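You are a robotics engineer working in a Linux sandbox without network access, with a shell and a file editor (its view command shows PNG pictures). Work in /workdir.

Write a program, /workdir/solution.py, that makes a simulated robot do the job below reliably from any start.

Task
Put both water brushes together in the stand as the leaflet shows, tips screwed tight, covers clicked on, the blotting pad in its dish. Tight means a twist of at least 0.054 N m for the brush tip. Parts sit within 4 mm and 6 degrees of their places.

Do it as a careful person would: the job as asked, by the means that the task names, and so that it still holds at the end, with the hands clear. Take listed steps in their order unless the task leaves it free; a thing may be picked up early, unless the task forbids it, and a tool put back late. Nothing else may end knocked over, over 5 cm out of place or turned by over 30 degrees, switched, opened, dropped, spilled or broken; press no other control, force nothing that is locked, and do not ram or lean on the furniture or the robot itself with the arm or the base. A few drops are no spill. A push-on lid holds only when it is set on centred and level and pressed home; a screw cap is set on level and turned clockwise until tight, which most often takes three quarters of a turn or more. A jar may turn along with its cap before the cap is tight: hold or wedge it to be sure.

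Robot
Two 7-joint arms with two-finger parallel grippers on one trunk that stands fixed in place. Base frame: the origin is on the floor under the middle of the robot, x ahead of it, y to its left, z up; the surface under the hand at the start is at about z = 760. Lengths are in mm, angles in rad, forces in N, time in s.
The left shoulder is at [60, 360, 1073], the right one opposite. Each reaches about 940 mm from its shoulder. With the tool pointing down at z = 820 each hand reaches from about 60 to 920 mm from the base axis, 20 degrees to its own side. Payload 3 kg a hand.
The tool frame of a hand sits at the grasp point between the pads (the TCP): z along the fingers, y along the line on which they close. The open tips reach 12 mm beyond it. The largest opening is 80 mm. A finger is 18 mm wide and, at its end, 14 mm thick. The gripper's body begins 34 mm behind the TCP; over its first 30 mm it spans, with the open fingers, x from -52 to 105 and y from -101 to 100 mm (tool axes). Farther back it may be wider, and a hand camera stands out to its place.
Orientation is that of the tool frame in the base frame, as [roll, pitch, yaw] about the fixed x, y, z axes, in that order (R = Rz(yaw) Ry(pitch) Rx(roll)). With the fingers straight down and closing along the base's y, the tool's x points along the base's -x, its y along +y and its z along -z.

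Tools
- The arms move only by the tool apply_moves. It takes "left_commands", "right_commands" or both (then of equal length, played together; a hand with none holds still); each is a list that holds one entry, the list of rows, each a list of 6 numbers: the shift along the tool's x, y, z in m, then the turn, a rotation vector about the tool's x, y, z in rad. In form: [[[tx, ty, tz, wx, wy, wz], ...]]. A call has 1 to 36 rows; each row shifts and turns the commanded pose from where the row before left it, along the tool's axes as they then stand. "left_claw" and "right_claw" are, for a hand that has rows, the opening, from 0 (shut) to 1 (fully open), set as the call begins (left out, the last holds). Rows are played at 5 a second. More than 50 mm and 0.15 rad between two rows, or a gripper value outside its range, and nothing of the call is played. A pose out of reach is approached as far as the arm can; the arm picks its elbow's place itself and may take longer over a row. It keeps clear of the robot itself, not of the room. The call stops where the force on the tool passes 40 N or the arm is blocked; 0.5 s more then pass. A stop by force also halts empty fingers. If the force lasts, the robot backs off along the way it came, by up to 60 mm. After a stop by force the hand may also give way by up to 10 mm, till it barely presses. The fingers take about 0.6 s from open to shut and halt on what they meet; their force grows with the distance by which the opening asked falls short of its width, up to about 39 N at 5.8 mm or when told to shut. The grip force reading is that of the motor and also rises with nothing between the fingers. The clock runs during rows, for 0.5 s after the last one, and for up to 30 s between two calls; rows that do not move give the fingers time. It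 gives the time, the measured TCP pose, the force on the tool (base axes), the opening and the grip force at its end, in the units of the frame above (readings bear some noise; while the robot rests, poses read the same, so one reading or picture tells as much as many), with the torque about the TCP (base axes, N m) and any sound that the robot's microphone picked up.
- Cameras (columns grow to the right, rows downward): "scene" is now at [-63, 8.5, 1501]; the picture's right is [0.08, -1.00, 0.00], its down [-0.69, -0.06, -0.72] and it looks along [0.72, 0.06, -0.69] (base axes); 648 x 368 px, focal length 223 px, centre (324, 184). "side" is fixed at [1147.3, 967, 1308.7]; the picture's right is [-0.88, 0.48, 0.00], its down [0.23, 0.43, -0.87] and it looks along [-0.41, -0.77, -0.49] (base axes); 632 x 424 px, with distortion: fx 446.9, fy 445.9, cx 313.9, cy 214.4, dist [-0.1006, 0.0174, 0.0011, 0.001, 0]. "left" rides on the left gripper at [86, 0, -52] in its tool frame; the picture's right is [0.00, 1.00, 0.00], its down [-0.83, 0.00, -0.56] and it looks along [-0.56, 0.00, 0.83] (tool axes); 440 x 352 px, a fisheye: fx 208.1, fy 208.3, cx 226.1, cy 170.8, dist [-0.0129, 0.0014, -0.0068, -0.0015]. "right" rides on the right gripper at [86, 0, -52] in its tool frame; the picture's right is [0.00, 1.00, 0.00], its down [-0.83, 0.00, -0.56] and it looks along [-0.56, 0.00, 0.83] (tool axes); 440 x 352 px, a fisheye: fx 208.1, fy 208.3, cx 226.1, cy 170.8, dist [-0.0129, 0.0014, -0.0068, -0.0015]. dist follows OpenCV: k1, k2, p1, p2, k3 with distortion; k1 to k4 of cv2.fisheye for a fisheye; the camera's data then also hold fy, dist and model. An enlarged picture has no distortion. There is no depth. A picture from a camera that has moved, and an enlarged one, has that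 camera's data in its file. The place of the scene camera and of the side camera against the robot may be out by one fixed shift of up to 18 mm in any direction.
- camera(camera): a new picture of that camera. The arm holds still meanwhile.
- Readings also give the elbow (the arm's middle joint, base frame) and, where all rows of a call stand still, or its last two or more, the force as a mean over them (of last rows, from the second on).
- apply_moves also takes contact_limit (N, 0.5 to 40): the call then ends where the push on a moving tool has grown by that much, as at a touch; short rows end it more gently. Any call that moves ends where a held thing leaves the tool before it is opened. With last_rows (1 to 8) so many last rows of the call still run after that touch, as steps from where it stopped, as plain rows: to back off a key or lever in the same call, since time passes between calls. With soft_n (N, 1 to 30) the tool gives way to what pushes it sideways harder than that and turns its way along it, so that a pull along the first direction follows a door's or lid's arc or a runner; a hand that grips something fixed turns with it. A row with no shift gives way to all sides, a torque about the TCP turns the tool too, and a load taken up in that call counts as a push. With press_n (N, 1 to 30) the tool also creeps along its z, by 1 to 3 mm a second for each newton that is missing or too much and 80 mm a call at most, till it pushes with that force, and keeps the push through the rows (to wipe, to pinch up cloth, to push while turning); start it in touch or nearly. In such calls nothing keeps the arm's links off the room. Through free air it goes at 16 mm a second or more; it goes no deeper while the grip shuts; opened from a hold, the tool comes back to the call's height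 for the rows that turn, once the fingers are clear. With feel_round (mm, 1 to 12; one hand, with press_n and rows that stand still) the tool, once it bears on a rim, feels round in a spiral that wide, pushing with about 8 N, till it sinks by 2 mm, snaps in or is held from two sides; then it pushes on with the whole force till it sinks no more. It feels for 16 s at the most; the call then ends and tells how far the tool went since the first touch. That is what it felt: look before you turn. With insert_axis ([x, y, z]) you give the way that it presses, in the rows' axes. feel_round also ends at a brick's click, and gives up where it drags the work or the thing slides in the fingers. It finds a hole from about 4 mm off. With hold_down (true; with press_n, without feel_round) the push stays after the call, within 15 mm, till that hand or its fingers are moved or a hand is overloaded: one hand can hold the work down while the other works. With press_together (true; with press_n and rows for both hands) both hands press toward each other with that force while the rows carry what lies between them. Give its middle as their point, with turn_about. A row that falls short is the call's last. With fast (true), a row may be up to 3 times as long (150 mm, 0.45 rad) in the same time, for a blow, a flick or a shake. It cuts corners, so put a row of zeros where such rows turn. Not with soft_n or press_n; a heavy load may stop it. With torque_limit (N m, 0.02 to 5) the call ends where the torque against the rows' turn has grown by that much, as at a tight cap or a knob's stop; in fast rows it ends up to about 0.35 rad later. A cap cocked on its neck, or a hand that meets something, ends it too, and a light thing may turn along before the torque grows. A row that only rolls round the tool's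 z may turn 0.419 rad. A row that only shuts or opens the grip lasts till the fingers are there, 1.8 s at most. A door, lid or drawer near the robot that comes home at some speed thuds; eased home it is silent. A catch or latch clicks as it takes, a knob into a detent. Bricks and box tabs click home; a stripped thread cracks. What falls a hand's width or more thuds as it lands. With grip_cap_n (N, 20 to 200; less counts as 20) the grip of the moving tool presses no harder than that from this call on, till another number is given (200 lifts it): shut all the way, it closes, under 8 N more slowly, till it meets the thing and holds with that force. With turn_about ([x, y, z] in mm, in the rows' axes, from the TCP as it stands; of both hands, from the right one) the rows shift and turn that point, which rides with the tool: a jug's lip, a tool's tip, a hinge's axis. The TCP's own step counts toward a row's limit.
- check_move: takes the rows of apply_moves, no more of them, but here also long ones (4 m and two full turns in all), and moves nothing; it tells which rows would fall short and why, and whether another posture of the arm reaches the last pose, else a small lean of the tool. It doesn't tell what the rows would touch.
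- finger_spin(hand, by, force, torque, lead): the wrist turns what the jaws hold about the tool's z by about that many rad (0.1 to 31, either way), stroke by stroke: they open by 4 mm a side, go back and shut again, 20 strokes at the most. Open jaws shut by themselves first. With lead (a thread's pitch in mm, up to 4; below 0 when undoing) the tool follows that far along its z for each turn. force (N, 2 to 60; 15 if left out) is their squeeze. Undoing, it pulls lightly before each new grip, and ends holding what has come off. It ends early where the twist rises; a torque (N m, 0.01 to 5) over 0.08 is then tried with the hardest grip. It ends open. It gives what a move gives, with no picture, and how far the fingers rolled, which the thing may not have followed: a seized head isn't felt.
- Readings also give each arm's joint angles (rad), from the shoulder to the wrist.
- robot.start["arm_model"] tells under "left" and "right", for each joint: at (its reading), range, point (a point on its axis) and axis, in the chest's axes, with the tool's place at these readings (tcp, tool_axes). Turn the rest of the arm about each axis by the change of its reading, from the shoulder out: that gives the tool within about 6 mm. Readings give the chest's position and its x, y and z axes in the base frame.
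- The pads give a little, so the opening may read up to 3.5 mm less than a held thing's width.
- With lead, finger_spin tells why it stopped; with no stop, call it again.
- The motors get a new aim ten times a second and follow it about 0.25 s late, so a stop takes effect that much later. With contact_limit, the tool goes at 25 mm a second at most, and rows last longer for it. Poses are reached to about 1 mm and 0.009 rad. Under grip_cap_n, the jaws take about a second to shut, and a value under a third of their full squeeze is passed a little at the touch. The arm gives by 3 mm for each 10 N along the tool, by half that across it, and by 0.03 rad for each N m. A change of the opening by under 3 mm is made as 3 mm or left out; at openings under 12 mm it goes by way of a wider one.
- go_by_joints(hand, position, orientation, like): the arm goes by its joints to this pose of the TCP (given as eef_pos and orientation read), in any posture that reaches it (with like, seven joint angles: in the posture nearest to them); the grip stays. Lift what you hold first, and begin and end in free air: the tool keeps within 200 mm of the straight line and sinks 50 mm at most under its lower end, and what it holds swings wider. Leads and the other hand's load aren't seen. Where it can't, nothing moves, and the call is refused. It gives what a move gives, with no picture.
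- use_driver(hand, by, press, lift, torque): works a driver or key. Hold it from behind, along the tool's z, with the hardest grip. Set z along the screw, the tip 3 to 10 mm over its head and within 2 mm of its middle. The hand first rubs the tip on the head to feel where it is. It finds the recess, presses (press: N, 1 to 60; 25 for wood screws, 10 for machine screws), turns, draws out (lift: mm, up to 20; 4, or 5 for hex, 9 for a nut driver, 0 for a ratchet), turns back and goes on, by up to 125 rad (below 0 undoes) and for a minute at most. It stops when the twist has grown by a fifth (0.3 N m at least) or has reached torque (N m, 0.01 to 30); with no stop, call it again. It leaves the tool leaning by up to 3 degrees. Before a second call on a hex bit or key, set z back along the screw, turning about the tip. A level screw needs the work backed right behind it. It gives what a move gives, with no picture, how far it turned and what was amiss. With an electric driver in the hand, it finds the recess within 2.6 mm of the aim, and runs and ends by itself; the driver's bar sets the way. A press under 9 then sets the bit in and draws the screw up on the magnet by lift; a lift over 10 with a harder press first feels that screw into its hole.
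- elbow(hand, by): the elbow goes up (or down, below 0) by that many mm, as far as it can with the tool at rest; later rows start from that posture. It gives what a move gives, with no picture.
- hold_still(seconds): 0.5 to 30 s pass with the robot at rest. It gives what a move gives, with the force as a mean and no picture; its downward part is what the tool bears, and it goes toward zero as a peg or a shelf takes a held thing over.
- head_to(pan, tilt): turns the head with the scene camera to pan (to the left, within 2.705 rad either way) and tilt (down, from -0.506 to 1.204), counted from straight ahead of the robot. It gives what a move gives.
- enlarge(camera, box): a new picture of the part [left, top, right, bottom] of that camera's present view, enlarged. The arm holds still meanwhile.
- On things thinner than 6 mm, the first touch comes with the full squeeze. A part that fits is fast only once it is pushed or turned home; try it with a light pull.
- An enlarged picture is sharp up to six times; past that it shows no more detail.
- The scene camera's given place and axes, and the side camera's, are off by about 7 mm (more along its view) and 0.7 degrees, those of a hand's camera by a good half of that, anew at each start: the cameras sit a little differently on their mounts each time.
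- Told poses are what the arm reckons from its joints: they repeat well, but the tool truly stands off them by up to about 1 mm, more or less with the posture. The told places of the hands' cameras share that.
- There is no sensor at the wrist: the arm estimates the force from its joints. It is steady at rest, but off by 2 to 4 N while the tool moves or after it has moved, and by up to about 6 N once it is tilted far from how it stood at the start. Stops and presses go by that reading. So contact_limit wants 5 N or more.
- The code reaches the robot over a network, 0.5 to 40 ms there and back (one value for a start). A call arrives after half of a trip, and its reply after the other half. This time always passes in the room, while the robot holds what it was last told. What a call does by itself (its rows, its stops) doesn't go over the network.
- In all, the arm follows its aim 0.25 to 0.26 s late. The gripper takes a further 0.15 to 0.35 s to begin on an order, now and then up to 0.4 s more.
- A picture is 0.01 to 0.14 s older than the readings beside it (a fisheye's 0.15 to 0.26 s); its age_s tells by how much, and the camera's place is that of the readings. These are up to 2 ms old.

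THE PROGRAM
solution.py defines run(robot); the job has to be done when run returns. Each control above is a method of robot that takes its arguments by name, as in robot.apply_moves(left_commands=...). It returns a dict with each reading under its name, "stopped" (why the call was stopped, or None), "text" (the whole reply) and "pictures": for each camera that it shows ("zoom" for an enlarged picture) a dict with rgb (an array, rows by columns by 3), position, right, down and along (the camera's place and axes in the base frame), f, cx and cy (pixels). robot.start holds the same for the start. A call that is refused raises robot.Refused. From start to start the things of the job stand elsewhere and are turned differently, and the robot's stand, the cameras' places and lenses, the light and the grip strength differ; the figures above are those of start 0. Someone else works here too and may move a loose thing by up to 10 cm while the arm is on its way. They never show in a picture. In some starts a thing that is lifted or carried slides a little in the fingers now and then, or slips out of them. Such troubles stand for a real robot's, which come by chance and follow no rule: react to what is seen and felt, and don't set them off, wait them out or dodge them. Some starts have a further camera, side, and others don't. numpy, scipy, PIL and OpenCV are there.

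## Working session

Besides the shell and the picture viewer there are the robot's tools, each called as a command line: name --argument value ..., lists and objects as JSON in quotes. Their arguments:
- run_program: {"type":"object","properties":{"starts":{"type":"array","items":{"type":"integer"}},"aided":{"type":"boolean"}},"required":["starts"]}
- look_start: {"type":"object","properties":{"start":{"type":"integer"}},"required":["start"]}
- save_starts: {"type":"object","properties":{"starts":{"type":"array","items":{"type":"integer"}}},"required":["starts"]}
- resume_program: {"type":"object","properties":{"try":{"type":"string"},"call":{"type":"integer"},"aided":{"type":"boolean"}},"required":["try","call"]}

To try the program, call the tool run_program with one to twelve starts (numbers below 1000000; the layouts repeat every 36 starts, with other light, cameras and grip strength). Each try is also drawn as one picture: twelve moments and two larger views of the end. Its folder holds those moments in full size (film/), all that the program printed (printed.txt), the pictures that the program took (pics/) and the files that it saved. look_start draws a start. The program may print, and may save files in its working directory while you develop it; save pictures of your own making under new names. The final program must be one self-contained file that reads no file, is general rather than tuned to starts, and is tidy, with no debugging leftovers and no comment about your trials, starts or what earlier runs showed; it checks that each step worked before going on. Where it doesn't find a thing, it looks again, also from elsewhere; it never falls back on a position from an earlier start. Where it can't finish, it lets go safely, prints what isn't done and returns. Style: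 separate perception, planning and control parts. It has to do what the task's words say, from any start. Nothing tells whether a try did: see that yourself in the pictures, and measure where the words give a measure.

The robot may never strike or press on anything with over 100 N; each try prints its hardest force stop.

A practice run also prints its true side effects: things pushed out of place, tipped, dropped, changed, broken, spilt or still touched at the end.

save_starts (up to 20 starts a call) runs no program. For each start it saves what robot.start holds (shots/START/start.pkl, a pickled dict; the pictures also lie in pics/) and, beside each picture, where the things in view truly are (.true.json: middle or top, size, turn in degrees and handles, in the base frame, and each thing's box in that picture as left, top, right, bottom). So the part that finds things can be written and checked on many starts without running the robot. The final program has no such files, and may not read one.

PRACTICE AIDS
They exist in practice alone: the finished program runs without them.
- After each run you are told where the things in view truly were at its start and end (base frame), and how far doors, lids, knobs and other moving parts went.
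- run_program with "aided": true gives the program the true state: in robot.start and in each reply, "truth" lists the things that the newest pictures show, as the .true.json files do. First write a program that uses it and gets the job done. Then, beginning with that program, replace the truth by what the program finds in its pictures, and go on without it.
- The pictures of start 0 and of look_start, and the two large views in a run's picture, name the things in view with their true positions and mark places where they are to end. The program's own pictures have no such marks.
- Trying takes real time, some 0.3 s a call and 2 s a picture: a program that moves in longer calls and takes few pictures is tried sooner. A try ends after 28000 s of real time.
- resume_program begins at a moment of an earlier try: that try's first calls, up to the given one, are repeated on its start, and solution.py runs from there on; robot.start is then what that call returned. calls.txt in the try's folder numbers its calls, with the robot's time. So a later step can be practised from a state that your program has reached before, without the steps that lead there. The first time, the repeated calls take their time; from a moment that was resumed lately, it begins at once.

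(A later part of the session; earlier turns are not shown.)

```bash
cd /workdir && cat dev/src/a_geometry.py dev/src/b_models.py
```

```text
"""Puts two water brushes together in their stand and the blotting pad in its dish.

Lengths are in mm and angles in rad. A pose is a 4 x 4 matrix in the base frame unless its name
says otherwise. The parts of the file: geometry, models of the things, perception, planning,
control, and the job itself.
"""
import contextlib
import functools
import itertools
import math
from dataclasses import dataclass, replace

import cv2
import numpy as np
from scipy.ndimage import map_coordinates
from scipy.optimize import least_squares
from scipy.sparse.csgraph import dijkstra
from scipy.spatial.transform import Rotation

# ======================================================================================
# Geometry
# ======================================================================================

X, Y, Z = np.eye(3)
DEG = math.pi / 180


def unit(vector):
    vector = np.asarray(vector, float)
    return vector / np.linalg.norm(vector, axis=-1, keepdims=True)


def turn(vector):
    """The rotation matrix of a rotation vector."""
    return cv2.Rodrigues(np.array(vector, float))[0]


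def turn_vector(rotation):
    return Rotation.from_matrix(rotation).as_rotvec()


def roll_pitch_yaw(rotation):
    yaw = math.atan2(rotation[1, 0], rotation[0, 0])
    rest = turn(-Z * yaw) @ rotation
    return [math.atan2(-rest[1, 2], rest[1, 1]), math.atan2(-rest[2, 0], rest[0, 0]), yaw]


def pose(position=(0, 0, 0), rotation=np.eye(3)):
    result = np.eye(4)
    result[:3, :3], result[:3, 3] = rotation, position
    return result


def poses(positions, rotations):
    result = np.tile(np.eye(4), (len(rotations), 1, 1))
    result[:, :3, :3], result[:, :3, 3] = rotations, positions
    return result


def turns(axis, angles):
    return Rotation.from_rotvec(np.outer(angles, axis)).as_matrix()


def combinations(*choices):
    """All combinations of some choices, as one array for each."""
    return [grid.ravel() for grid in np.meshgrid(*choices, indexing='ij')]


def inverse(frame):
    return pose(-frame[:3, 3] @ frame[:3, :3], frame[:3, :3].T)


def transform(frame, points):
    return np.asarray(points, float) @ frame[:3, :3].T + frame[:3, 3]


def placed(frames, points):
    """Points transformed by each of many poses."""
    return points @ frames[:, :3, :3].transpose(0, 2, 1) + frames[:, None, :3, 3]


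def shifted(frame, shift):
    """The pose moved along the base axes."""
    return pose(frame[:3, 3] + shift, frame[:3, :3])


def nudged(frame, step, pivot=np.zeros(3)):
    """The pose shifted by step[:3] and turned by step[3:] about a pivot, in its own axes."""
    rotation = turn(step[3:])
    return frame @ pose(step[:3] + pivot - rotation @ pivot, rotation)


def axes(z, x):
    """The rotation with this z axis whose x axis lies nearest to x."""
    z = unit(z)
    y = unit(np.cross(z, x))
    return np.column_stack([np.cross(y, z), y, z])


def level(heading):
    """The horizontal unit vector of a heading."""
    return np.array([math.cos(heading), math.sin(heading), 0.0])


def heading_of(vector):
    return math.atan2(vector[1], vector[0])


def angle_between(first, second):
    return math.acos(np.clip(unit(first) @ unit(second), -1, 1))


def difference(first, second):
    """The distance and the angle between two poses."""
    return (np.linalg.norm(first[:3, 3] - second[:3, 3]),
            np.linalg.norm(turn_vector(first[:3, :3].T @ second[:3, :3])))


def between(first, second, share):
    rotation = first[:3, :3] @ turn(share * turn_vector(first[:3, :3].T @ second[:3, :3]))
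    return pose((1 - share) * first[:3, 3] + share * second[:3, 3], rotation)


def corners(low, high):
    return np.array(list(itertools.product(*zip(low, high))), float)


def box_surface(low, high, spacing):
    """Points spread over the faces of a box."""
    ticks = [np.linspace(a, b, max(2, math.ceil((b - a) / spacing) + 1)) for a, b in zip(low, high)]
    points = np.array(list(itertools.product(*ticks)))
    return points[(np.isclose(points, low) | np.isclose(points, high)).any(axis=1)]


@dataclass
class Box:
    """A box with rounded edges, given by its middle pose and its half sizes."""
    frame: np.ndarray
    half: np.ndarray
    rounding: float = 0.0
    overhangs: bool = False

    @classmethod
    def spanning(cls, frame, low, high, rounding=0.0, overhangs=False):
        low, high = np.array(low, float), np.array(high, float)
        return cls(frame @ pose((low + high) / 2), (high - low) / 2, rounding, overhangs)

    @classmethod
    def stack(cls, boxes):
        """Many boxes as one, whose distances come in one row for each."""
        return cls(np.array([box.frame for box in boxes])[:, None], np.array([box.half for box in boxes])[:, None],
                   np.array([box.rounding for box in boxes])[:, None])

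    def grown(self, margin):
        return Box(self.frame, self.half + margin, self.rounding + margin)

    def distance(self, points):
        """The signed distances of points from the surface."""
        rotation = self.frame[:, 0, :3, :3] if self.frame.ndim > 2 else self.frame[:3, :3]
        beyond = np.abs((points - self.frame[..., :3, 3]) @ rotation) - self.half + np.expand_dims(self.rounding, -1)
        outside = np.linalg.norm(np.maximum(beyond, 0), axis=-1)
        return outside + np.minimum(beyond.max(axis=-1), 0) - self.rounding

    def passage(self, starts, rays):
        """At which multiples of their lengths some rays enter and leave the box, its edges taken as sharp."""
        starts, rays = transform(inverse(self.frame), starts), rays @ self.frame[:3, :3]
        rays = np.where(np.abs(rays) < 1e-9, 1e-9, rays)
        first, second = (-self.half - starts) / rays, (self.half - starts) / rays
        return np.minimum(first, second).max(axis=-1), np.maximum(first, second).min(axis=-1)

    def hides(self, eye, points):
        """Which points the box hides from an eye."""
        enter, leave = self.passage(eye, points - eye)
        return (enter < leave) & (leave > 0) & (enter < 1)


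class Trouble(Exception):
    """A step did not work out."""


# ======================================================================================
# Models of the things and of the hand
# ======================================================================================

TABLE_HEIGHT = 760.0

# The stand's frame lies on its top, midway between the holes; y runs from BROAD to FINE.
STAND_TO_TABLE = 40.0
STAND_TO_BOARD = 34.0
TABLE_EDGE = -180.0
SEAT_DEPTH = 26.0
HOLES = {'blue': 25.0, 'orange': -25.0}
HOLE_HALF = (7.1, 9.2)
DISH, DISH_RIM = -78.3, -16.0

# Heights over a barrel's foot at which the other parts have their own foot.
TIP_SET_ON, TIP_HOME, COVER_HOME = 90.5, 86.0, 103.0
THREAD_PITCH = 1.5
THREAD_TURNS = (TIP_SET_ON - TIP_HOME) / THREAD_PITCH


@dataclass
class Shape:
    """A part as a stack of convex pieces along its z axis, with its foot at the origin."""
    name: str
    pieces: list
    bounds: list
    length: float
    round: bool = False

    @property
    def middle(self):
        return Z * self.length / 2

    @property
    def hub(self):
        """The middle of the coloured pieces."""
        heights = np.concatenate([vertices[:, 2] for vertices, material in self.pieces if material == 'colour'])
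        return Z * (heights.min() + heights.max()) / 2

    def boxes(self, frame):
        return [Box.spanning(frame, (-x, -y, low), (x, y, high), rounding)
                for x, y, low, high, rounding in self.bounds]

    def vertices(self):
        return np.vstack([vertices for vertices, _ in self.pieces])

    def skin(self):
        """Points spread evenly over the surface."""
        return np.vstack([section(x, y, height, 2 if self.round else 12, 8) for x, y, low, high, _ in self.bounds
                          for height in np.linspace(low, high, 2 + int((high - low) / 10))])


def section(half_x, half_y, height, squareness=2.0, count=32):
    angles = np.linspace(0, 2 * math.pi, count, endpoint=False)
    ring = np.column_stack([np.cos(angles), np.sin(angles)])
    ring = np.sign(ring) * np.abs(ring) ** (2 / squareness) * (half_x, half_y)
    return np.column_stack([ring, np.full(count, height)])


def turned_piece(material, *profile):
    """A round piece from pairs of height and radius."""
    return np.vstack([section(radius, radius, height) for height, radius in profile]), material


def barrel_body(foot):
    insets = ((foot, 1.0 if foot == 0 else 0), (foot + 1.5, 0), (83.0, 0), (86.0, 1.0))
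    return np.vstack([section(6.55 - inset, 8.55 - inset, height, 3.4) for height, inset in insets]), 'colour'


def pad_body():
    directions = unit([d for d in itertools.product((-1, 0, 1), repeat=3) if any(d)])
    core = corners((-18, -18, 2), (18, 18, 20))
    return np.array([corner + 2 * d for corner in core for d in directions
                     if (d * (corner - 11 * Z) >= 0).all()]), 'colour'


def tip_shape(bristle_radius):
    pieces = [turned_piece('colour', (0, 7.4), (0.8, 8.05), (17.2, 8.0), (17.9, 7.1)),
              turned_piece('colour', (17.9, 5.45), (27.5, 5.45), (31, 3.9)),
              turned_piece('black', (31, 3.85), (43, 0.35 + 0.85 * bristle_radius)),
              turned_piece('white', (43, 0.9 * bristle_radius), (47, bristle_radius), (57, 0.2))]
    return Shape('tip', pieces, [(8, 8, 0, 18.5, 4), (5.4, 5.4, 14, 31, 4), (3.7, 3.7, 28, 57, 3)], 57.0, True)


NECK = turned_piece('grey', (86, 4.85), (93.5, 4.85), (95, 3.8))
PAD = Shape('pad', [pad_body()], [(20, 20, 0, 22, 2)], 22.0)
BARREL = Shape('barrel', [barrel_body(0), NECK], [(6.5, 8.5, 0, 86, 3), (4.8, 4.8, 82, 95, 3)], 95.0)
TIPS = {'blue': tip_shape(1.92), 'orange': tip_shape(2.9)}
COVER = Shape('cover', [turned_piece('colour', (0, 7.55), (45, 7.6), (47.2, 6.8), (48, 5.5))],
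              [(7.5, 7.5, 0, 48, 4)], 48.0, True)


def standing_shape(colour, with_tip):
    """What shows of a barrel in its hole, with or without its tip."""
    body = barrel_body(SEAT_DEPTH - 1)
    if not with_tip:
        return Shape('barrel', [body, NECK], BARREL.bounds, BARREL.length)
    tip = [(vertices + Z * TIP_HOME, material) for vertices, material in TIPS[colour].pieces]
    return Shape('brush', [body, *tip], BARREL.bounds, TIP_HOME + TIPS[colour].length)


@dataclass(eq=False)
class Part:
    """A part of the job. Its pose is sure once it has been looked at closely."""
    shape: Shape
    colour: str
    frame: np.ndarray = None
    sure: bool = False
    seated: bool = False
    fastened: bool = False
    screwed_turns: float = 0.0

    @property
    def kind(self):
        return self.shape.name

    @property
    def name(self):
        return f'{self.colour} {self.kind}'

    @property
    def hub(self):
        return transform(self.frame, self.shape.hub)

    def extent(self, margin):
        """The corners of a box round the part."""
        vertices = self.shape.vertices()
        return transform(self.frame, corners(vertices.min(axis=0) - margin, vertices.max(axis=0) + margin))


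def seat_of(part, stand):
    """The pose in which a part is let go in the stand."""
    if part.kind == 'pad':
        return stand @ pose((0, DISH, -SEAT_DEPTH))
    height = {'barrel': 0.0, 'tip': TIP_SET_ON, 'cover': COVER_HOME}[part.kind]
    return stand @ pose((0, HOLES[part.colour], height - SEAT_DEPTH))


def place_of(part, stand):
    """The pose of a seated part; a tip sinks as it is screwed tight."""
    sunk = TIP_SET_ON - TIP_HOME if part.kind == 'tip' and part.fastened else 0.0
    return shifted(seat_of(part, stand), -Z * sunk)


def symmetries(shape):
    """The moves that leave a shape as it was."""
    count = {'pad': 4, 'barrel': 2}.get(shape.name, 30)
    moves = [pose(rotation=turn(Z * 2 * math.pi * k / count)) for k in range(count)]
    if shape is PAD:
        moves += [nudged(frame, [0, 0, 0, math.pi, 0, 0], shape.middle) for frame in moves]
    return moves


def stand_boxes(stand):
    return [Box.spanning(stand, (-36, -50, -STAND_TO_BOARD), (36, 53, 0)),
            Box.spanning(stand, (-36, -110, -STAND_TO_BOARD), (36, -50, DISH_RIM))]


def labels(stand):
    """The coloured labels before the holes, as parts that are not to be mistaken for others."""
    shape = Shape('label', [(corners((-3, -10, 0), (3, 10, 0.2)), 'colour')], [], 0.2)
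    return [Part(shape, colour, stand @ pose((-15.8, middle, 0))) for colour, middle in HOLES.items()]


def stand_outline():
    """Points on the stand's edges, and the way from white to dark at each."""
    def rectangle(low, high, height, outward, sides=range(4)):
        loop = [(low[0], low[1]), (high[0], low[1]), (high[0], high[1]), (low[0], high[1])]
        for side in sides:
            start, end = (np.array([*loop[k % 4], height]) for k in (side, side + 1))
            for share in np.linspace(0.15, 0.85, 10):
                yield start + share * (end - start), outward * np.cross(unit(end - start), Z)

    edges = [*rectangle((-36, -50), (36, 53), 0, 1), *rectangle((-36, -110), (36, -58), DISH_RIM, 1, (0, 1, 3))]
    for y in HOLES.values():
        edges += rectangle((-HOLE_HALF[0], y - HOLE_HALF[1]), (HOLE_HALF[0], y + HOLE_HALF[1]), 0, -1)
        edges += rectangle((-18.75, y - 10), (-12.8, y + 10), 0, -1)
    return tuple(np.array(column) for column in zip(*edges))


def bench_boxes(board):
    """The table, the mat with its clutter, and the board with its cradles and pegs.

    The board's frame is that of the stand where it is first seen.
    """
    table, top = -STAND_TO_TABLE, -STAND_TO_BOARD
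    spans = [((TABLE_EDGE - 15, -1200, table - 50), (700, 900, table)),
             ((-120, -245, table), (60, 195, top)),
             ((91, -288, table), (450, 228, table + 5)),
             ((125, -700, table), (700, 700, table + 30)),
             ((300, -1200, table), (700, 900, table + 250))]
    for side in (-1, 1):
        for along in (116.5, 174.5):
            y = side * along - 25
            spans.append(((-6, y - 5.5, top), (26, y + 5.5, top + 14.5)))
        for along in (124, 180):
            y = side * along - 25
            spans.append(((-80, y - 5, top), (-70, y + 5, top + 14)))
    spare_barrel = Box(board @ pose((134, 26, table + 12), turn(Z * 40 * DEG)), np.array([48.5, 7.5, 7.5]), 4)
    return [spare_barrel, *(Box.spanning(board, low, high) for low, high in spans)]


# The leaflet leans back over a flat foot; its frame lies at the foot's near right corner.
LEAFLET_WIDTH, LEAFLET_DEPTH, LEAFLET_SLANT = 420.0, 193.0, 306.0
LEAFLET_SHEET = pose(rotation=turn(Y * 30 * DEG))


def leaflet_boxes(corner):
    """The sheet, the space between its struts, and the foot."""
    sheet = corner @ LEAFLET_SHEET
    return [Box.spanning(sheet, (-6, -4, 0), (7, LEAFLET_WIDTH, LEAFLET_SLANT + 4), overhangs=True),
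            Box.spanning(sheet, (0, 78, 0), (170, LEAFLET_WIDTH, 240), overhangs=True),
            Box.spanning(corner, (0, 0, 0), (LEAFLET_DEPTH, LEAFLET_WIDTH, 2))]


def leaflet_outline():
    """Points on the edges at the leaflet's right end, and the ways along those edges."""
    top = transform(LEAFLET_SHEET, Z * LEAFLET_SLANT)
    edges = [(Z, Z + X * LEAFLET_DEPTH), (Z + X * LEAFLET_DEPTH, Z + X * LEAFLET_DEPTH + Y * 70), (X, X + top),
             (np.zeros(3), Y * 200)]
    return (np.vstack([np.linspace(start, end, 32)[1:-1] for start, end in edges]),
            np.repeat([unit(end - start) for start, end in edges], 30, axis=0))


def brush_boxes(stand):
    """The room that the finished brushes take, with a margin."""
    return [Box.spanning(stand, (-12, y - 13, 0), (12, y + 13, 129)) for y in HOLES.values()]


FULL_OPENING = 80.0
FINGER_REACH = 12.0
FINGER_POINTS = np.vstack([box_surface((-9, 0, -8), (9, 14, FINGER_REACH), 4.7),
                           box_surface((-9, 0, FINGER_REACH - 2.5), (9, 14, FINGER_REACH), 2.6),
                           [(x, y + spread, z) for z, spread in ((-9, 0), (-15, 3), (-22, 8), (-29, 14), (-34, 17))
                            for x in (-11.5, 0, 11.5) for y in (3, 15)]])


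def finger_points(opening):
    """Points on both fingers, in the tool frame."""
    finger = FINGER_POINTS + Y * opening / 2
    return np.vstack([finger, finger * (1, -1, 1)])


HAND_POINTS = np.vstack([box_surface((-24, -101, -44), (24, 101, -34), 13),
                         box_surface((-32, -104, -100), (32, 104, -44), 22),
                         box_surface((-52, -18, -76), (-28, 18, -37), 14),
                         box_surface((70, -18, -76), (106, 18, -41), 12),
                         box_surface((32, -8, -80), (70, 8, -56), 14)])
HAND_CORNERS = np.array([(0, 0, FINGER_REACH), (0, -104, -40), (0, 104, -40), (106, 0, -45)])


def hand_boxes(tool, opening):
    """What the hand hides from its own camera."""
    boxes = [Box.spanning(tool, (-30, -101, -100), (26, 101, -37))]
    for side in (-1, 1):
        finger = tool @ pose(Y * side * opening / 2, turn(Z * math.pi * (side < 0)))
        link = finger @ pose((0, 9, -6), turn(X * 33 * DEG))
        boxes += [Box.spanning(finger, (-9.5, 0.3, -10), (9.5, 14.5, FINGER_REACH + 0.5)),
                  Box.spanning(link, (-12, -9, -40), (12, 7, 0))]
    return boxes
```

```bash
cd /workdir && cat dev/src/c_perception.py
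```

```text
# ======================================================================================
# Perception
# ======================================================================================

def camera_pose(picture):
    rotation = np.column_stack([picture['right'], picture['down'], picture['along']])
    return pose(picture['position'], Rotation.from_matrix(rotation).as_matrix())


class View:
    """An undistorted picture with the place of its camera."""

    def __init__(self, picture, correction=np.eye(4), balance=None, screens=()):
        self.rgb = picture['rgb'].astype(np.float32) * (1.0 if balance is None else balance)
        self.frame = camera_pose(picture) @ correction
        self.focal, self.centre = picture['f'], np.array([picture['cx'], picture['cy']]) - 0.5
        self.size = np.array(self.rgb.shape[1::-1])
        self.screens = list(screens)

    @property
    def eye(self):
        return self.frame[:3, 3]

    def project(self, points, frame=None):
        frame = self.frame if frame is None else frame
        local = (points - frame[:3, 3]) @ frame[:3, :3]
        return self.centre + self.focal * local[..., :2] / np.maximum(local[..., 2:], 1.0)

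    def rays(self, pixels):
        local = np.concatenate([(pixels - self.centre) / self.focal, np.ones_like(pixels[..., :1])], axis=-1)
        return unit(local @ self.frame[:3, :3].T)

    def shows(self, points, boxes=()):
        """Which points lie in the picture and behind neither the hand nor one of the boxes."""
        pixels = self.project(points)
        shown = ((pixels > 2) & (pixels < self.size - 3)).all(axis=-1)
        for box in [*self.screens, *boxes]:
            shown &= ~box.hides(self.eye, points)
        return shown

    def sample(self, image, points):
        """The values of an image of this view at points in space; zero outside it."""
        pixels = self.project(points).astype(np.float32)
        if pixels.ndim == 2:
            return cv2.remap(image, pixels[None], None, cv2.INTER_LINEAR)[0]
        return cv2.remap(image, pixels, None, cv2.INTER_LINEAR)


def plane_grid(frame, low, high, step):
    """Points on a frame's xy plane; rows run along x."""
    x, y = np.meshgrid(*(np.arange(a, b + step / 2, step) for a, b in zip(low, high)), indexing='ij')
    return transform(frame, np.stack([x, y, np.zeros_like(x)], axis=-1))


def stand_pattern(step):
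    """The stand's top from above: white, with dark holes and a coloured label before each."""
    points = plane_grid(np.eye(4), (-32, -46), (32, 48), step)
    x, y = points[..., 0], points[..., 1]
    pattern = np.full(points.shape, 200, np.float32)
    for colour, middle in HOLES.items():
        pattern[(np.abs(x) < HOLE_HALF[0]) & (np.abs(y - middle) < HOLE_HALF[1])] = 90
        label = (np.abs(x + 15.8) < 3) & (np.abs(y - middle) < 10)
        pattern[label] = (45, 95, 180) if colour == 'blue' else (205, 120, 45)
    return cv2.GaussianBlur(pattern, (0, 0), 1.2 / step)


def spot_stand(view, around, reach):
    """The best match for the stand's top within reach of a pose: its score and pose."""
    step = 2.0 if reach > 100 else 1.0
    pattern = stand_pattern(step)
    best = (-1.0, around)
    for angle in np.arange(-30, 31, 3) * DEG:
        frame = around @ pose(rotation=turn(Z * angle))
        grid = plane_grid(frame, (-reach - 32, -reach - 46), (reach + 32, reach + 48), step)
        scores = cv2.matchTemplate(view.sample(view.rgb, grid), pattern, cv2.TM_CCOEFF_NORMED)
        row, column = np.unravel_index(np.nan_to_num(scores).argmax(), scores.shape)
        if scores[row, column] > best[0]:
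            best = (float(scores[row, column]), frame @ pose((row * step - reach, column * step - reach, 0)))
    return best


def find_edges(image, pixels, normals, reach, falling):
    """Looks along the normals for edges; gives their places and which were found.

    With falling, the image is a single channel that has to fall along the normal.
    """
    spacing = 0.25
    offsets = np.arange(-reach - 1, reach + 1.01, spacing)
    lines = pixels[:, None] + normals[:, None] * offsets[None, :, None]
    channels = [map_coordinates(channel, [lines[..., 1], lines[..., 0]], order=3, mode='nearest', prefilter=False)
                for channel in cv2.split(image)]
    slopes = np.gradient(channels, spacing, axis=2)
    strength = -slopes[0] if falling else np.sqrt((slopes ** 2).mean(axis=0))
    peaks = np.zeros_like(strength)
    inner = strength[:, 1:-1]
    peaks[:, 1:-1] = inner * ((inner >= strength[:, :-2]) & (inner > strength[:, 2:]))
    best = (peaks * np.exp(-0.5 * (offsets / (0.8 * reach)) ** 2)).argmax(axis=1).clip(1, len(offsets) - 2)
    before, peak, after = (strength[np.arange(len(best)), best + k] for k in (-1, 0, 1))
    fraction = np.clip(0.5 * (before - after) / np.minimum(before - 2 * peak + after, -1e-6), -1, 1)
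    found = peaks[np.arange(len(best)), best] > 2.5
    return pixels + normals * (offsets[best] + spacing * fraction)[:, None], found


@dataclass
class Fit:
    """A fitted pose, with the share of its outline that lies on edges and of its area that has the right colour."""
    frame: np.ndarray
    support: float
    correction: np.ndarray = None
    cover: float = 0.0

    @property
    def credible(self):
        return min(self.cover, self.support) > 0.3 and self.cover + self.support > 1.0


def fit_edges(views, outline, guess, spread, reaches, pivot=np.zeros(3), falling=False,
              mount_spread=np.zeros(6), arm_spread=0.0):
    """Moves a thing, and maybe the camera on its mount, until its outline lies on edges in the views.

    outline(view, frame) gives points in the thing's frame and their normals in the picture.
    The spreads say how far each of the six freedoms may be off, and the arm's place in each view; zero fixes them.
    """
    spreads = np.concatenate([spread, mount_spread, np.full(3 * len(views), arm_spread)])
    free = spreads > 0

    def unpack(values):
        steps = np.zeros(len(spreads))
        steps[free] = values * spreads[free]
        correction = nudged(np.eye(4), steps[6:12])
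        eyes = {view: shifted(view.frame @ correction, shift) for view, shift in zip(views, steps[12:].reshape(-1, 3))}
        return nudged(guess, steps[:6], pivot), correction, eyes

    def misses(values, matches):
        frame, _, eyes = unpack(values)
        return np.concatenate([((view.project(transform(frame, points), eyes[view]) - edges) * normals).sum(axis=1)
                               for view, points, normals, edges in matches])

    images = [view.rgb.min(axis=2) if falling else view.rgb for view in views]
    values, support = np.zeros(free.sum()), 0.0
    for reach in reaches:
        frame, _, eyes = unpack(values)
        matches, total = [], 0
        for view, image in zip(views, images):
            points, normals = outline(view, frame)
            if len(points):
                pixels = view.project(transform(frame, points), eyes[view])
                edges, found = find_edges(image, pixels, normals, reach, falling)
                matches.append((view, points[found], normals[found], edges[found]))
                total += len(points)
        if sum(len(match[1]) for match in matches) < 12:
            return Fit(guess, 0.0, np.eye(4))
        scale = max(0.5, reach / 5)

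        def residuals(trial):
            relative = misses(trial, matches) / scale
            return np.concatenate([0.5 * np.sign(relative) * np.sqrt(np.log1p(relative ** 2)), trial])

        values = least_squares(residuals, values, max_nfev=25).x
        support = (np.abs(misses(values, matches)) < 1.3).sum() / total
    frame, correction, _ = unpack(values)
    return Fit(frame, support, correction)


def fit_stand(views, guess, boxes=(), spread=(3, 3, 1, 0, 0, 0.03), reaches=(8, 5, 3, 2), **options):
    points, outward = stand_outline()

    def outline(view, frame):
        marks = transform(frame, points)
        pixels = view.project(marks)
        along = unit(view.project(transform(frame, points + np.cross(outward, Z))) - pixels)
        normals = along[:, ::-1] * (1, -1)
        normals *= np.sign(((view.project(transform(frame, points + outward)) - pixels) * normals).sum(axis=1))[:, None]
        shown = view.shows(marks + Z * 0.5, [*boxes, stand_boxes(frame)[0]])
        return points[shown], normals[shown]

    return fit_edges(views, outline, guess, np.array(spread, float), reaches, falling=True, **options)


def fit_mount(views, guess):
    """Finds the stand, and how a hand's camera truly sits, from views of it from several sides."""
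    spotted = [spot_stand(view, guess, 40) for view in views]
    views = [view for view, (score, _) in zip(views, spotted) if score > 0.6]
    frames = [frame for score, frame in spotted if score > 0.6]
    if len(views) < 3:
        return Fit(guess, 0.0)
    inside = plane_grid(np.eye(4), (-20, -35), (20, 35), 10).reshape(-1, 3)
    heading = np.median([heading_of(frame[:3, 0]) for frame in frames])
    guess = pose(np.mean([frame[:3, 3] for frame in frames], axis=0), turn(Z * heading))
    mount_spread = np.array([5, 5, 5, 0.01, 0.01, 0.01])

    def misses(values):
        frame, correction = nudged(guess, [*values[:2], 0, 0, 0, 0]), nudged(np.eye(4), values[2:] * mount_spread)
        return np.concatenate([*((view.project(transform(frame, inside), view.frame @ correction)
                                  - view.project(transform(seen, inside))).ravel() / 20
                                 for view, seen in zip(views, frames)), values[2:]])

    values = least_squares(misses, np.zeros(8)).x
    rough = nudged(np.eye(4), values[2:] * mount_spread)
    for view in views:
        view.frame = view.frame @ rough
    fit = fit_stand(views, nudged(guess, [*values[:2], 0, 0, 0, 0]), spread=(5, 5, 0.15, 0, 0, 0.05),
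                    reaches=(10, 7, 5, 3, 2), mount_spread=mount_spread, arm_spread=ARM_SPREAD)
    for view in views:
        view.frame = view.frame @ fit.correction
    return Fit(fit.frame, fit.support, rough @ fit.correction)


def white_balance(views, stand):
    """The gains that make the stand's top grey."""
    patch = plane_grid(stand, (12, -42), (30, 45), 3).reshape(-1, 3)
    whites = [np.median(view.sample(view.rgb, patch[view.shows(patch)]), axis=0)
              for view in views if view.shows(patch).any()]
    white = np.median([colour / colour.mean() for colour in whites], axis=0)
    return (1 / white).astype(np.float32)


def colour_evidence(view, colour):
    """From 1 where a pixel surely has the colour to -1 where it surely has not."""
    smooth = cv2.GaussianBlur(view.rgb, (0, 0), 0.8)
    red, green, blue = cv2.split(np.log(smooth + 4))
    reddish, yellowish = red - green, green - blue
    tests = {'orange': [(reddish - 0.25 * yellowish - 0.165) / 0.03, (yellowish - 0.35 * reddish) / 0.05],
             'blue': [(-reddish - 0.2) / 0.06, (-yellowish - 0.17) / 0.05],
             'magenta': [(reddish - 0.4) / 0.1, (0.05 - yellowish) / 0.06]}[colour]
    return np.clip(np.minimum.reduce([*tests, (smooth.max(axis=2) - 18) / 8]), -1, 1)


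def paper_evidence(view):
    """1 on white paper, -1 on wood, 0 elsewhere."""
    hue, saturation, value = cv2.split(cv2.cvtColor(cv2.GaussianBlur(view.rgb, (0, 0), 1), cv2.COLOR_RGB2HSV))
    paper = (saturation < 0.14) & (value > 0.5 * np.percentile(value, 90))
    wood = (saturation > 0.24) & (hue > 15) & (hue < 55)
    return paper.astype(np.float32) - wood


def fill_hull(canvas, pixels, value=1):
    hull = cv2.convexHull(np.round(pixels * 16).astype(np.int32))
    cv2.fillConvexPoly(canvas, hull, value, cv2.LINE_8, 4)


def nearest_last(shape, eye):
    """The pieces of a shape in the order in which they cover each other, for an eye in its frame."""
    def depth(piece):
        heights = piece[0][:, 2]
        return abs(np.clip(eye[2], heights.min(), heights.max()) - eye[2])

    return sorted(shape.pieces, key=depth, reverse=True)


def lying(shape, middle, heading):
    """The pose of a part that lies on a level surface, its middle over a point of that surface."""
    if shape is PAD:
        return pose(middle, turn(Z * heading))
    droop, height = {'barrel': (0, 6.5), 'tip': (10 * DEG, 5.7), 'cover': (0, 7.5)}[shape.name]
    rotation = axes(level(heading) * math.cos(droop) - Z * math.sin(droop), Z)
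    return pose(middle + Z * height, rotation) @ pose(-shape.middle)


def evidence_without(view, colour, others, ceiling):
    """Colour evidence that is at most the ceiling where other parts of that colour are."""
    evidence = colour_evidence(view, colour)
    taken = np.zeros(evidence.shape, np.uint8)
    for other in others:
        if other.colour == colour and (transform(inverse(view.frame), other.extent(0))[:, 2] > 5).all():
            for vertices, _ in other.shape.pieces:
                grown = vertices + 1.2 * unit(vertices - vertices.mean(axis=0))
                fill_hull(taken, view.project(transform(other.frame, grown)))
    evidence[taken > 0] = np.minimum(evidence[taken > 0], ceiling)
    return evidence


def spotting_template(shape, heading, ray, reach):
    """Weights that reward colour on a lying part and punish it beside the part, in steps of 1 mm."""
    frame = lying(shape, np.zeros(3), heading)
    inside = np.zeros((2 * reach + 1, 2 * reach + 1), np.uint8)
    for vertices, material in nearest_last(shape, transform(inverse(frame), -ray)):
        points = transform(frame, vertices)
        shadow = points[:, :2] - points[:, 2:] * ray[:2] / ray[2]
        fill_hull(inside, shadow[:, ::-1] + reach, int(material == 'colour'))
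    inside = cv2.erode(inside, np.ones((2, 2), np.uint8))
    ring = cv2.dilate(inside, np.ones((9, 9), np.uint8)) - cv2.dilate(inside, np.ones((3, 3), np.uint8))
    return (inside / inside.sum() - 0.8 * ring / ring.sum()).astype(np.float32) / 1.8


def spot_part(view, part, surface, low, high, others, boxes):
    """Places on a surface where the part may lie, best first, each with a score of up to 1."""
    shape = part.shape
    grid = plane_grid(surface, low, high, 1.0)
    evidence = view.sample(evidence_without(view, part.colour, others, -0.5) + 1, grid) - 1
    coloured = evidence > -0.5
    evidence[coloured] = np.where(view.shows(grid[coloured] + Z, boxes), evidence[coloured], -0.5)
    count, _, blobs, _ = cv2.connectedComponentsWithStats(
        cv2.morphologyEx((evidence > 0).astype(np.uint8), cv2.MORPH_CLOSE, np.ones((5, 5), np.uint8)))
    reach = int(0.5 * shape.length) + 36
    evidence = cv2.copyMakeBorder(evidence, *[reach + 20] * 4, cv2.BORDER_CONSTANT, value=-1)
    found = []
    for left, top, width, height, area in blobs[1:count]:
        if not 120 < area < 7000:
            continue
        window = evidence[top:top + height + 2 * reach + 40, left:left + width + 2 * reach + 40]
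        ray = (grid[top + height // 2, left + width // 2] - view.eye) @ surface[:3, :3]
        trials = []
        for heading in np.arange(0, 90 if shape is PAD else 360, 7.5) * DEG:
            scores = cv2.matchTemplate(window, spotting_template(shape, heading, ray, reach), cv2.TM_CCORR)
            row, column = np.unravel_index(scores.argmax(), scores.shape)
            middle = np.array([low[0] + top + row - 20, low[1] + left + column - 20, 0.0])
            trials.append((float(scores[row, column]), surface @ lying(shape, middle, heading)))
        found.append(max(trials, key=lambda entry: entry[0]))
    return sorted(found, key=lambda entry: -entry[0])


def spot_parts(view, parts, surface, low, high, known, boxes):
    """Where several parts lie, as far as the view shows them; the clearest are settled first."""
    found, known = {}, list(known)
    for colour in {part.colour: None for part in parts}:
        wanted = [part for part in parts if part.colour == colour]
        while wanted:
            best = [(*spot, part) for part in wanted
                    for spot in spot_part(view, part, surface, low, high, known, boxes)[:1]]
            score, frame, part = max(best, key=lambda entry: entry[0] + entry[2].shape.length / 600, default=(0, 0, 0))
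            if score < 0.5:
                break
            found[part] = frame
            known.append(Part(part.shape, colour, frame))
            wanted.remove(part)
    return found


def best_step(score, spread, rounds=7, tries=120):
    """The step within about the spread that scores best, by ever narrower random trials."""
    random = np.random.default_rng(0)
    best, width = np.zeros(len(spread)), np.array(spread, float)
    middle = best
    for _ in range(rounds):
        steps = np.vstack([best, middle + width * random.standard_normal((tries, len(spread)))])
        order = np.argsort([-score(step) for step in steps])
        elite = steps[order[:tries // 8]]
        best, middle, width = elite[0], elite[:tries // 16].mean(axis=0), 0.75 * elite.std(axis=0) + 0.3 * width
    return best


class Silhouette:
    """Scores poses of a shape by how well its coloured pieces cover the evidence of a view."""

    def __init__(self, view, shape, evidence, guess, slack, boxes=()):
        self.view = view
        vertices = shape.vertices()
        pixels = view.project(transform(guess, corners(vertices.min(axis=0) - slack, vertices.max(axis=0) + slack)))
        self.low = np.clip(pixels.min(axis=0), 0, view.size - 8).astype(int)
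        high = np.clip(pixels.max(axis=0), self.low + 8, view.size).astype(int)
        crop = evidence[self.low[1]:high[1], self.low[0]:high[0]]
        self.scale = min(1.0, 150 / max(crop.shape))
        self.evidence = cv2.resize(crop, None, fx=self.scale, fy=self.scale, interpolation=cv2.INTER_AREA)
        rows, columns = np.indices(self.evidence.shape)
        rays = view.rays((np.stack([columns, rows], axis=-1) + 0.5) / self.scale - 0.5 + self.low)
        nearest = np.linalg.norm(transform(guess, vertices) - view.eye, axis=1).min()
        self.evidence[~view.shows(view.eye + rays * nearest, boxes)] = 0
        self.coloured = np.maximum(self.evidence, 0)
        self.pieces = nearest_last(shape, transform(inverse(guess), view.eye))
        self.area = max(1, np.count_nonzero(self.draw(guess) == 1))

    def draw(self, frame):
        """1 on the coloured pieces and 2 on the others."""
        canvas = np.zeros(self.evidence.shape, np.uint8)
        eye = inverse(frame) @ self.view.frame
        for vertices, material in self.pieces:
            pixels = (self.view.project(vertices, eye) + 0.5 - self.low) * self.scale - 0.5
            fill_hull(canvas, pixels, 1 if material == 'colour' else 2)
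        return canvas

    def score(self, frame):
        canvas = self.draw(frame)
        return (self.evidence[canvas == 1].sum() - self.coloured[canvas == 2].sum()) / self.area

    def cover(self, frame):
        """The share of the coloured pieces, as far as they are in sight, that shows the colour."""
        inside = self.evidence[self.draw(frame) == 1]
        return np.count_nonzero(inside > 0) / max(np.count_nonzero(inside), 0.25 * self.area)


def shape_outline(shape, boxes):
    """An outline function for fit_edges: where a shape's pieces stand out from what is behind them."""
    def outline(view, frame):
        pieces = nearest_last(shape, transform(inverse(frame), view.eye))
        pixels = [view.project(transform(frame, vertices)) for vertices, _ in pieces]
        loops = [cv2.convexHull(points.astype(np.float32), returnPoints=False)[:, 0] for points in pixels]
        all_points, all_normals = [], []
        for k, ((vertices, material), loop) in enumerate(zip(pieces, loops)):
            following = np.roll(loop, -1)
            sides = pixels[k][following] - pixels[k][loop]
            lengths = np.linalg.norm(sides, axis=1) + 1e-9
            ends = np.cumsum(lengths)
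            marks = np.arange(2, ends[-1], max(4, ends[-1] / 150))
            side = np.searchsorted(ends, marks)
            share = (1 - (ends[side] - marks) / lengths[side])[:, None]
            points = (1 - share) * vertices[loop[side]] + share * vertices[following[side]]
            normals = sides[side][:, ::-1] * (1, -1) / lengths[side, None]
            beside = view.project(transform(frame, points)) + 1.5 * normals
            keep = view.shows(transform(frame, points), boxes)
            for j, (_, other_material) in enumerate(pieces):
                if j > k or (j < k and other_material == material):
                    hull = pixels[j][loops[j]].astype(np.float32)
                    keep &= np.array([cv2.pointPolygonTest(hull, tuple(p), False) < 0 for p in beside.tolist()], bool)
            all_points.append(points[keep])
            all_normals.append(normals[keep])
        return np.vstack(all_points), np.vstack(all_normals)

    return outline


class Contour:
    """Scores poses of a shape by how well its outline runs along edges in a view."""

    def __init__(self, view, shape, frame, boxes, blur):
        self.view = view
        self.points, normals = shape_outline(shape, boxes)(view, frame)
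        self.sectors = np.round(np.arctan2(normals[:, 1], normals[:, 0]) / math.pi * 8).astype(int) % 8
        smooth = cv2.GaussianBlur(np.sqrt(np.maximum(view.rgb, 0)), (0, 0), 1.0)
        across, down = (cv2.Sobel(smooth, -1, k, 1 - k, scale=1 / 8) for k in (1, 0))
        self.nearness = []
        for angle in np.arange(8) * math.pi / 8:
            along = np.linalg.norm(across * math.cos(angle) + down * math.sin(angle), axis=2)
            aside = np.linalg.norm(down * math.cos(angle) - across * math.sin(angle), axis=2)
            strength = np.clip((along - 1.5 * aside - 0.1) / 0.5, 0, 1)
            self.nearness.append(cv2.GaussianBlur(strength, (0, 0), blur) * max(1, blur / 1.5))
        self.nearness = np.minimum(self.nearness, 1)

    def score(self, frame):
        if not len(self.points):
            return 0.0
        pixels = np.round(self.view.project(transform(frame, self.points)))
        columns, rows = np.clip(pixels, 0, self.view.size - 1).astype(int).T
        return self.nearness[self.sectors, rows, columns].mean()


def fit_part(views, part, guess, spread, others=(), boxes=(), pivot=None):
    """The pose of a part near a guess, first roughly by its colour and outline and then exactly by its edges."""
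    shape, spread = part.shape, np.array(spread, float)
    pivot = shape.middle if pivot is None else pivot
    slack = 2.5 * spread[:3].max() + 4
    scale = np.mean([view.focal / np.linalg.norm(view.eye - transform(guess, pivot)) for view in views])
    silhouettes = [Silhouette(view, shape, evidence_without(view, part.colour, others, 0), guess, slack, boxes)
                   for view in views]
    contours = [Contour(view, shape, guess, boxes, max(1.5, 0.45 * scale)) for view in views]

    def score(step):
        frame = nudged(guess, step, pivot)
        unlikely = ((step / np.maximum(spread, 1e-9)) ** 2).sum()
        matches = [silhouette.score(frame) + 1.5 * contour.score(frame)
                   for silhouette, contour in zip(silhouettes, contours)]
        return np.mean(matches) - 0.003 * unlikely

    rough = nudged(guess, best_step(score, spread), pivot)
    reaches = [max(2.0, mm * scale) for mm in (1.2, 0.8, 0.5, 0.3)]
    fit = fit_edges(views, shape_outline(shape, boxes), rough, spread, reaches, pivot)
    fit.cover = np.mean([silhouette.cover(fit.frame) for silhouette in silhouettes])
    return fit


def hollowness(view, end):
    """Above zero if the end of a tube is open: an evenly lit ring whose inside looks different."""
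    image = np.log(view.rgb + 10)
    end = pose(end[:3, 3], axes(end[:3, 2], view.eye - end[:3, 3]))
    shifts = np.column_stack(combinations((0,), np.linspace(-0.5, 0.5, 5), np.linspace(-1.8, 0.75, 18)))

    def rings(*radii):
        points = np.vstack([section(radius, radius, 0, count=24) for radius in radii])
        return view.sample(image, transform(end, points + shifts[:, None]))

    rim, inside = rings(6.3, 6.7), rings(2.5, 3.7, 4.7)
    usual = np.median(rim, axis=1, keepdims=True)
    contrast = np.median(np.abs((inside - usual).mean(axis=2)), axis=1)
    unevenness = np.percentile(np.abs(rim - usual).mean(axis=2), 75, axis=1) + 0.02
    return float(np.clip(math.log((contrast / unevenness).max() / 1.17 + 1e-6), -0.8, 0.8))


def end_for_end(frame, shape):
    return nudged(frame, [0, 0, 0, 0, math.pi, 0], shape.middle)


def open_at_foot(views, frame, boxes):
    """The evidence that a cover's open end is at the foot of its pose, and not at the top."""
    evidence = 0.0
    for view, (sign, ending) in itertools.product(views, ((1, frame), (-1, end_for_end(frame, COVER)))):
        facing = -ending[:3, 2] @ unit(view.eye - ending[:3, 3])
        if facing > 0.15 and view.shows(transform(ending, section(7, 7, 0)), boxes).mean() > 0.55:
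            evidence += sign * hollowness(view, ending @ pose(rotation=turn(X * math.pi)))
    return evidence


def crossing(eyes, points):
    """The point nearest to the rays from some eyes through some points; near the points if that is vague."""
    normal, target = 0.002 * np.eye(3), 0.002 * np.mean(points, axis=0)
    for eye, point in zip(eyes, points):
        across = np.eye(3) - np.outer(unit(point - eye), unit(point - eye))
        normal, target = normal + across, target + across @ eye
    return np.linalg.solve(normal, target)


def measure_loose(views, part, others, boxes):
    """The pose of a loose part from close views, or None if it is not in them. A rod may also stand on end."""
    shape = part.shape
    surface = pose(part.hub - Z * transform(lying(shape, np.zeros(3), 0), shape.hub)[2])
    spots = [(view, *spot) for view in views
             for spot in spot_part(view, part, surface, (-75, -75), (75, 75), others, boxes)[:1] if spot[0] > 0.4]
    if not spots:
        return None
    hub = crossing([view.eye for view, _, _ in spots], [transform(frame, shape.hub) for _, _, frame in spots])
    heading = heading_of(max(spots, key=lambda spot: spot[1])[2][:3, 0 if shape is PAD else 2])

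    def trial(guess, spread):
        guess = shifted(guess, hub - transform(guess, shape.hub))
        fit = fit_part(views, part, guess, spread, others, boxes, shape.hub)
        score = fit.support + fit.cover
        if shape is BARREL:
            score -= 0.045 * abs(guess[2, 1])
        if shape is COVER:
            unmoved = part.sure and np.linalg.norm(part.hub - hub) < 5
            score += open_at_foot(views, fit.frame, boxes) / 3 + 0.2 * unmoved * fit.frame[:3, 2] @ part.frame[:3, 2]
        return score, fit

    flips, rolls = (0,) if shape is PAD else (0, 180), (0, 90) if shape is BARREL else (0,)
    trials = [trial(lying(shape, np.zeros(3), heading + flip * DEG) @ pose(rotation=turn(Z * roll * DEG)),
                    (2.5, 2.5, 2.5, 0.12, 0.12, 0.08 if shape is PAD else 0)) for flip in flips for roll in rolls]
    if shape is not PAD and max(fit.support + fit.cover for _, fit in trials) < 1.5:
        on_end = [np.eye(4), end_for_end(np.eye(4), shape)] if shape is COVER else [np.eye(4)]
        trials += [trial(guess, (6, 6, 6, 0, 0, 0 if shape.round else 0.8)) for guess in on_end]
    fit = max(trials, key=lambda entry: entry[0])[1]
    return fit.frame if fit.credible and fit.cover + fit.support > 1.2 else None


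def spot_leaflet(view, board):
    """Roughly where the leaflet stands, to the left of the board."""
    sheet = transform(LEAFLET_SHEET, corners((0, 0, 0), (0, LEAFLET_WIDTH, LEAFLET_SLANT)))
    foot = corners((0, 0, 0), (LEAFLET_DEPTH, LEAFLET_WIDTH, 0))
    shape = Shape('leaflet', [(sheet, 'colour'), (foot, 'colour')], [], LEAFLET_SLANT)
    guess = board @ pose((-135, 260, -STAND_TO_TABLE))
    silhouette = Silhouette(view, shape, paper_evidence(view), guess, 80)
    step = best_step(lambda trial: silhouette.score(nudged(guess, trial)), (25, 30, 0, 0, 0, 0.07), rounds=9)
    return nudged(guess, step)


def fit_leaflet(views, guess):
    points, directions = leaflet_outline()

    def outline(view, frame):
        marks = transform(frame, points)
        along = unit(view.project(transform(frame, points + directions)) - view.project(marks))
        shown = view.shows(marks)
        return points[shown], along[shown, ::-1] * (1, -1)

    return fit_edges(views, outline, guess, np.array([8, 8, 0, 0, 0, 0.04]), (20, 14, 10, 7, 5, 3, 2), X * 60)
```

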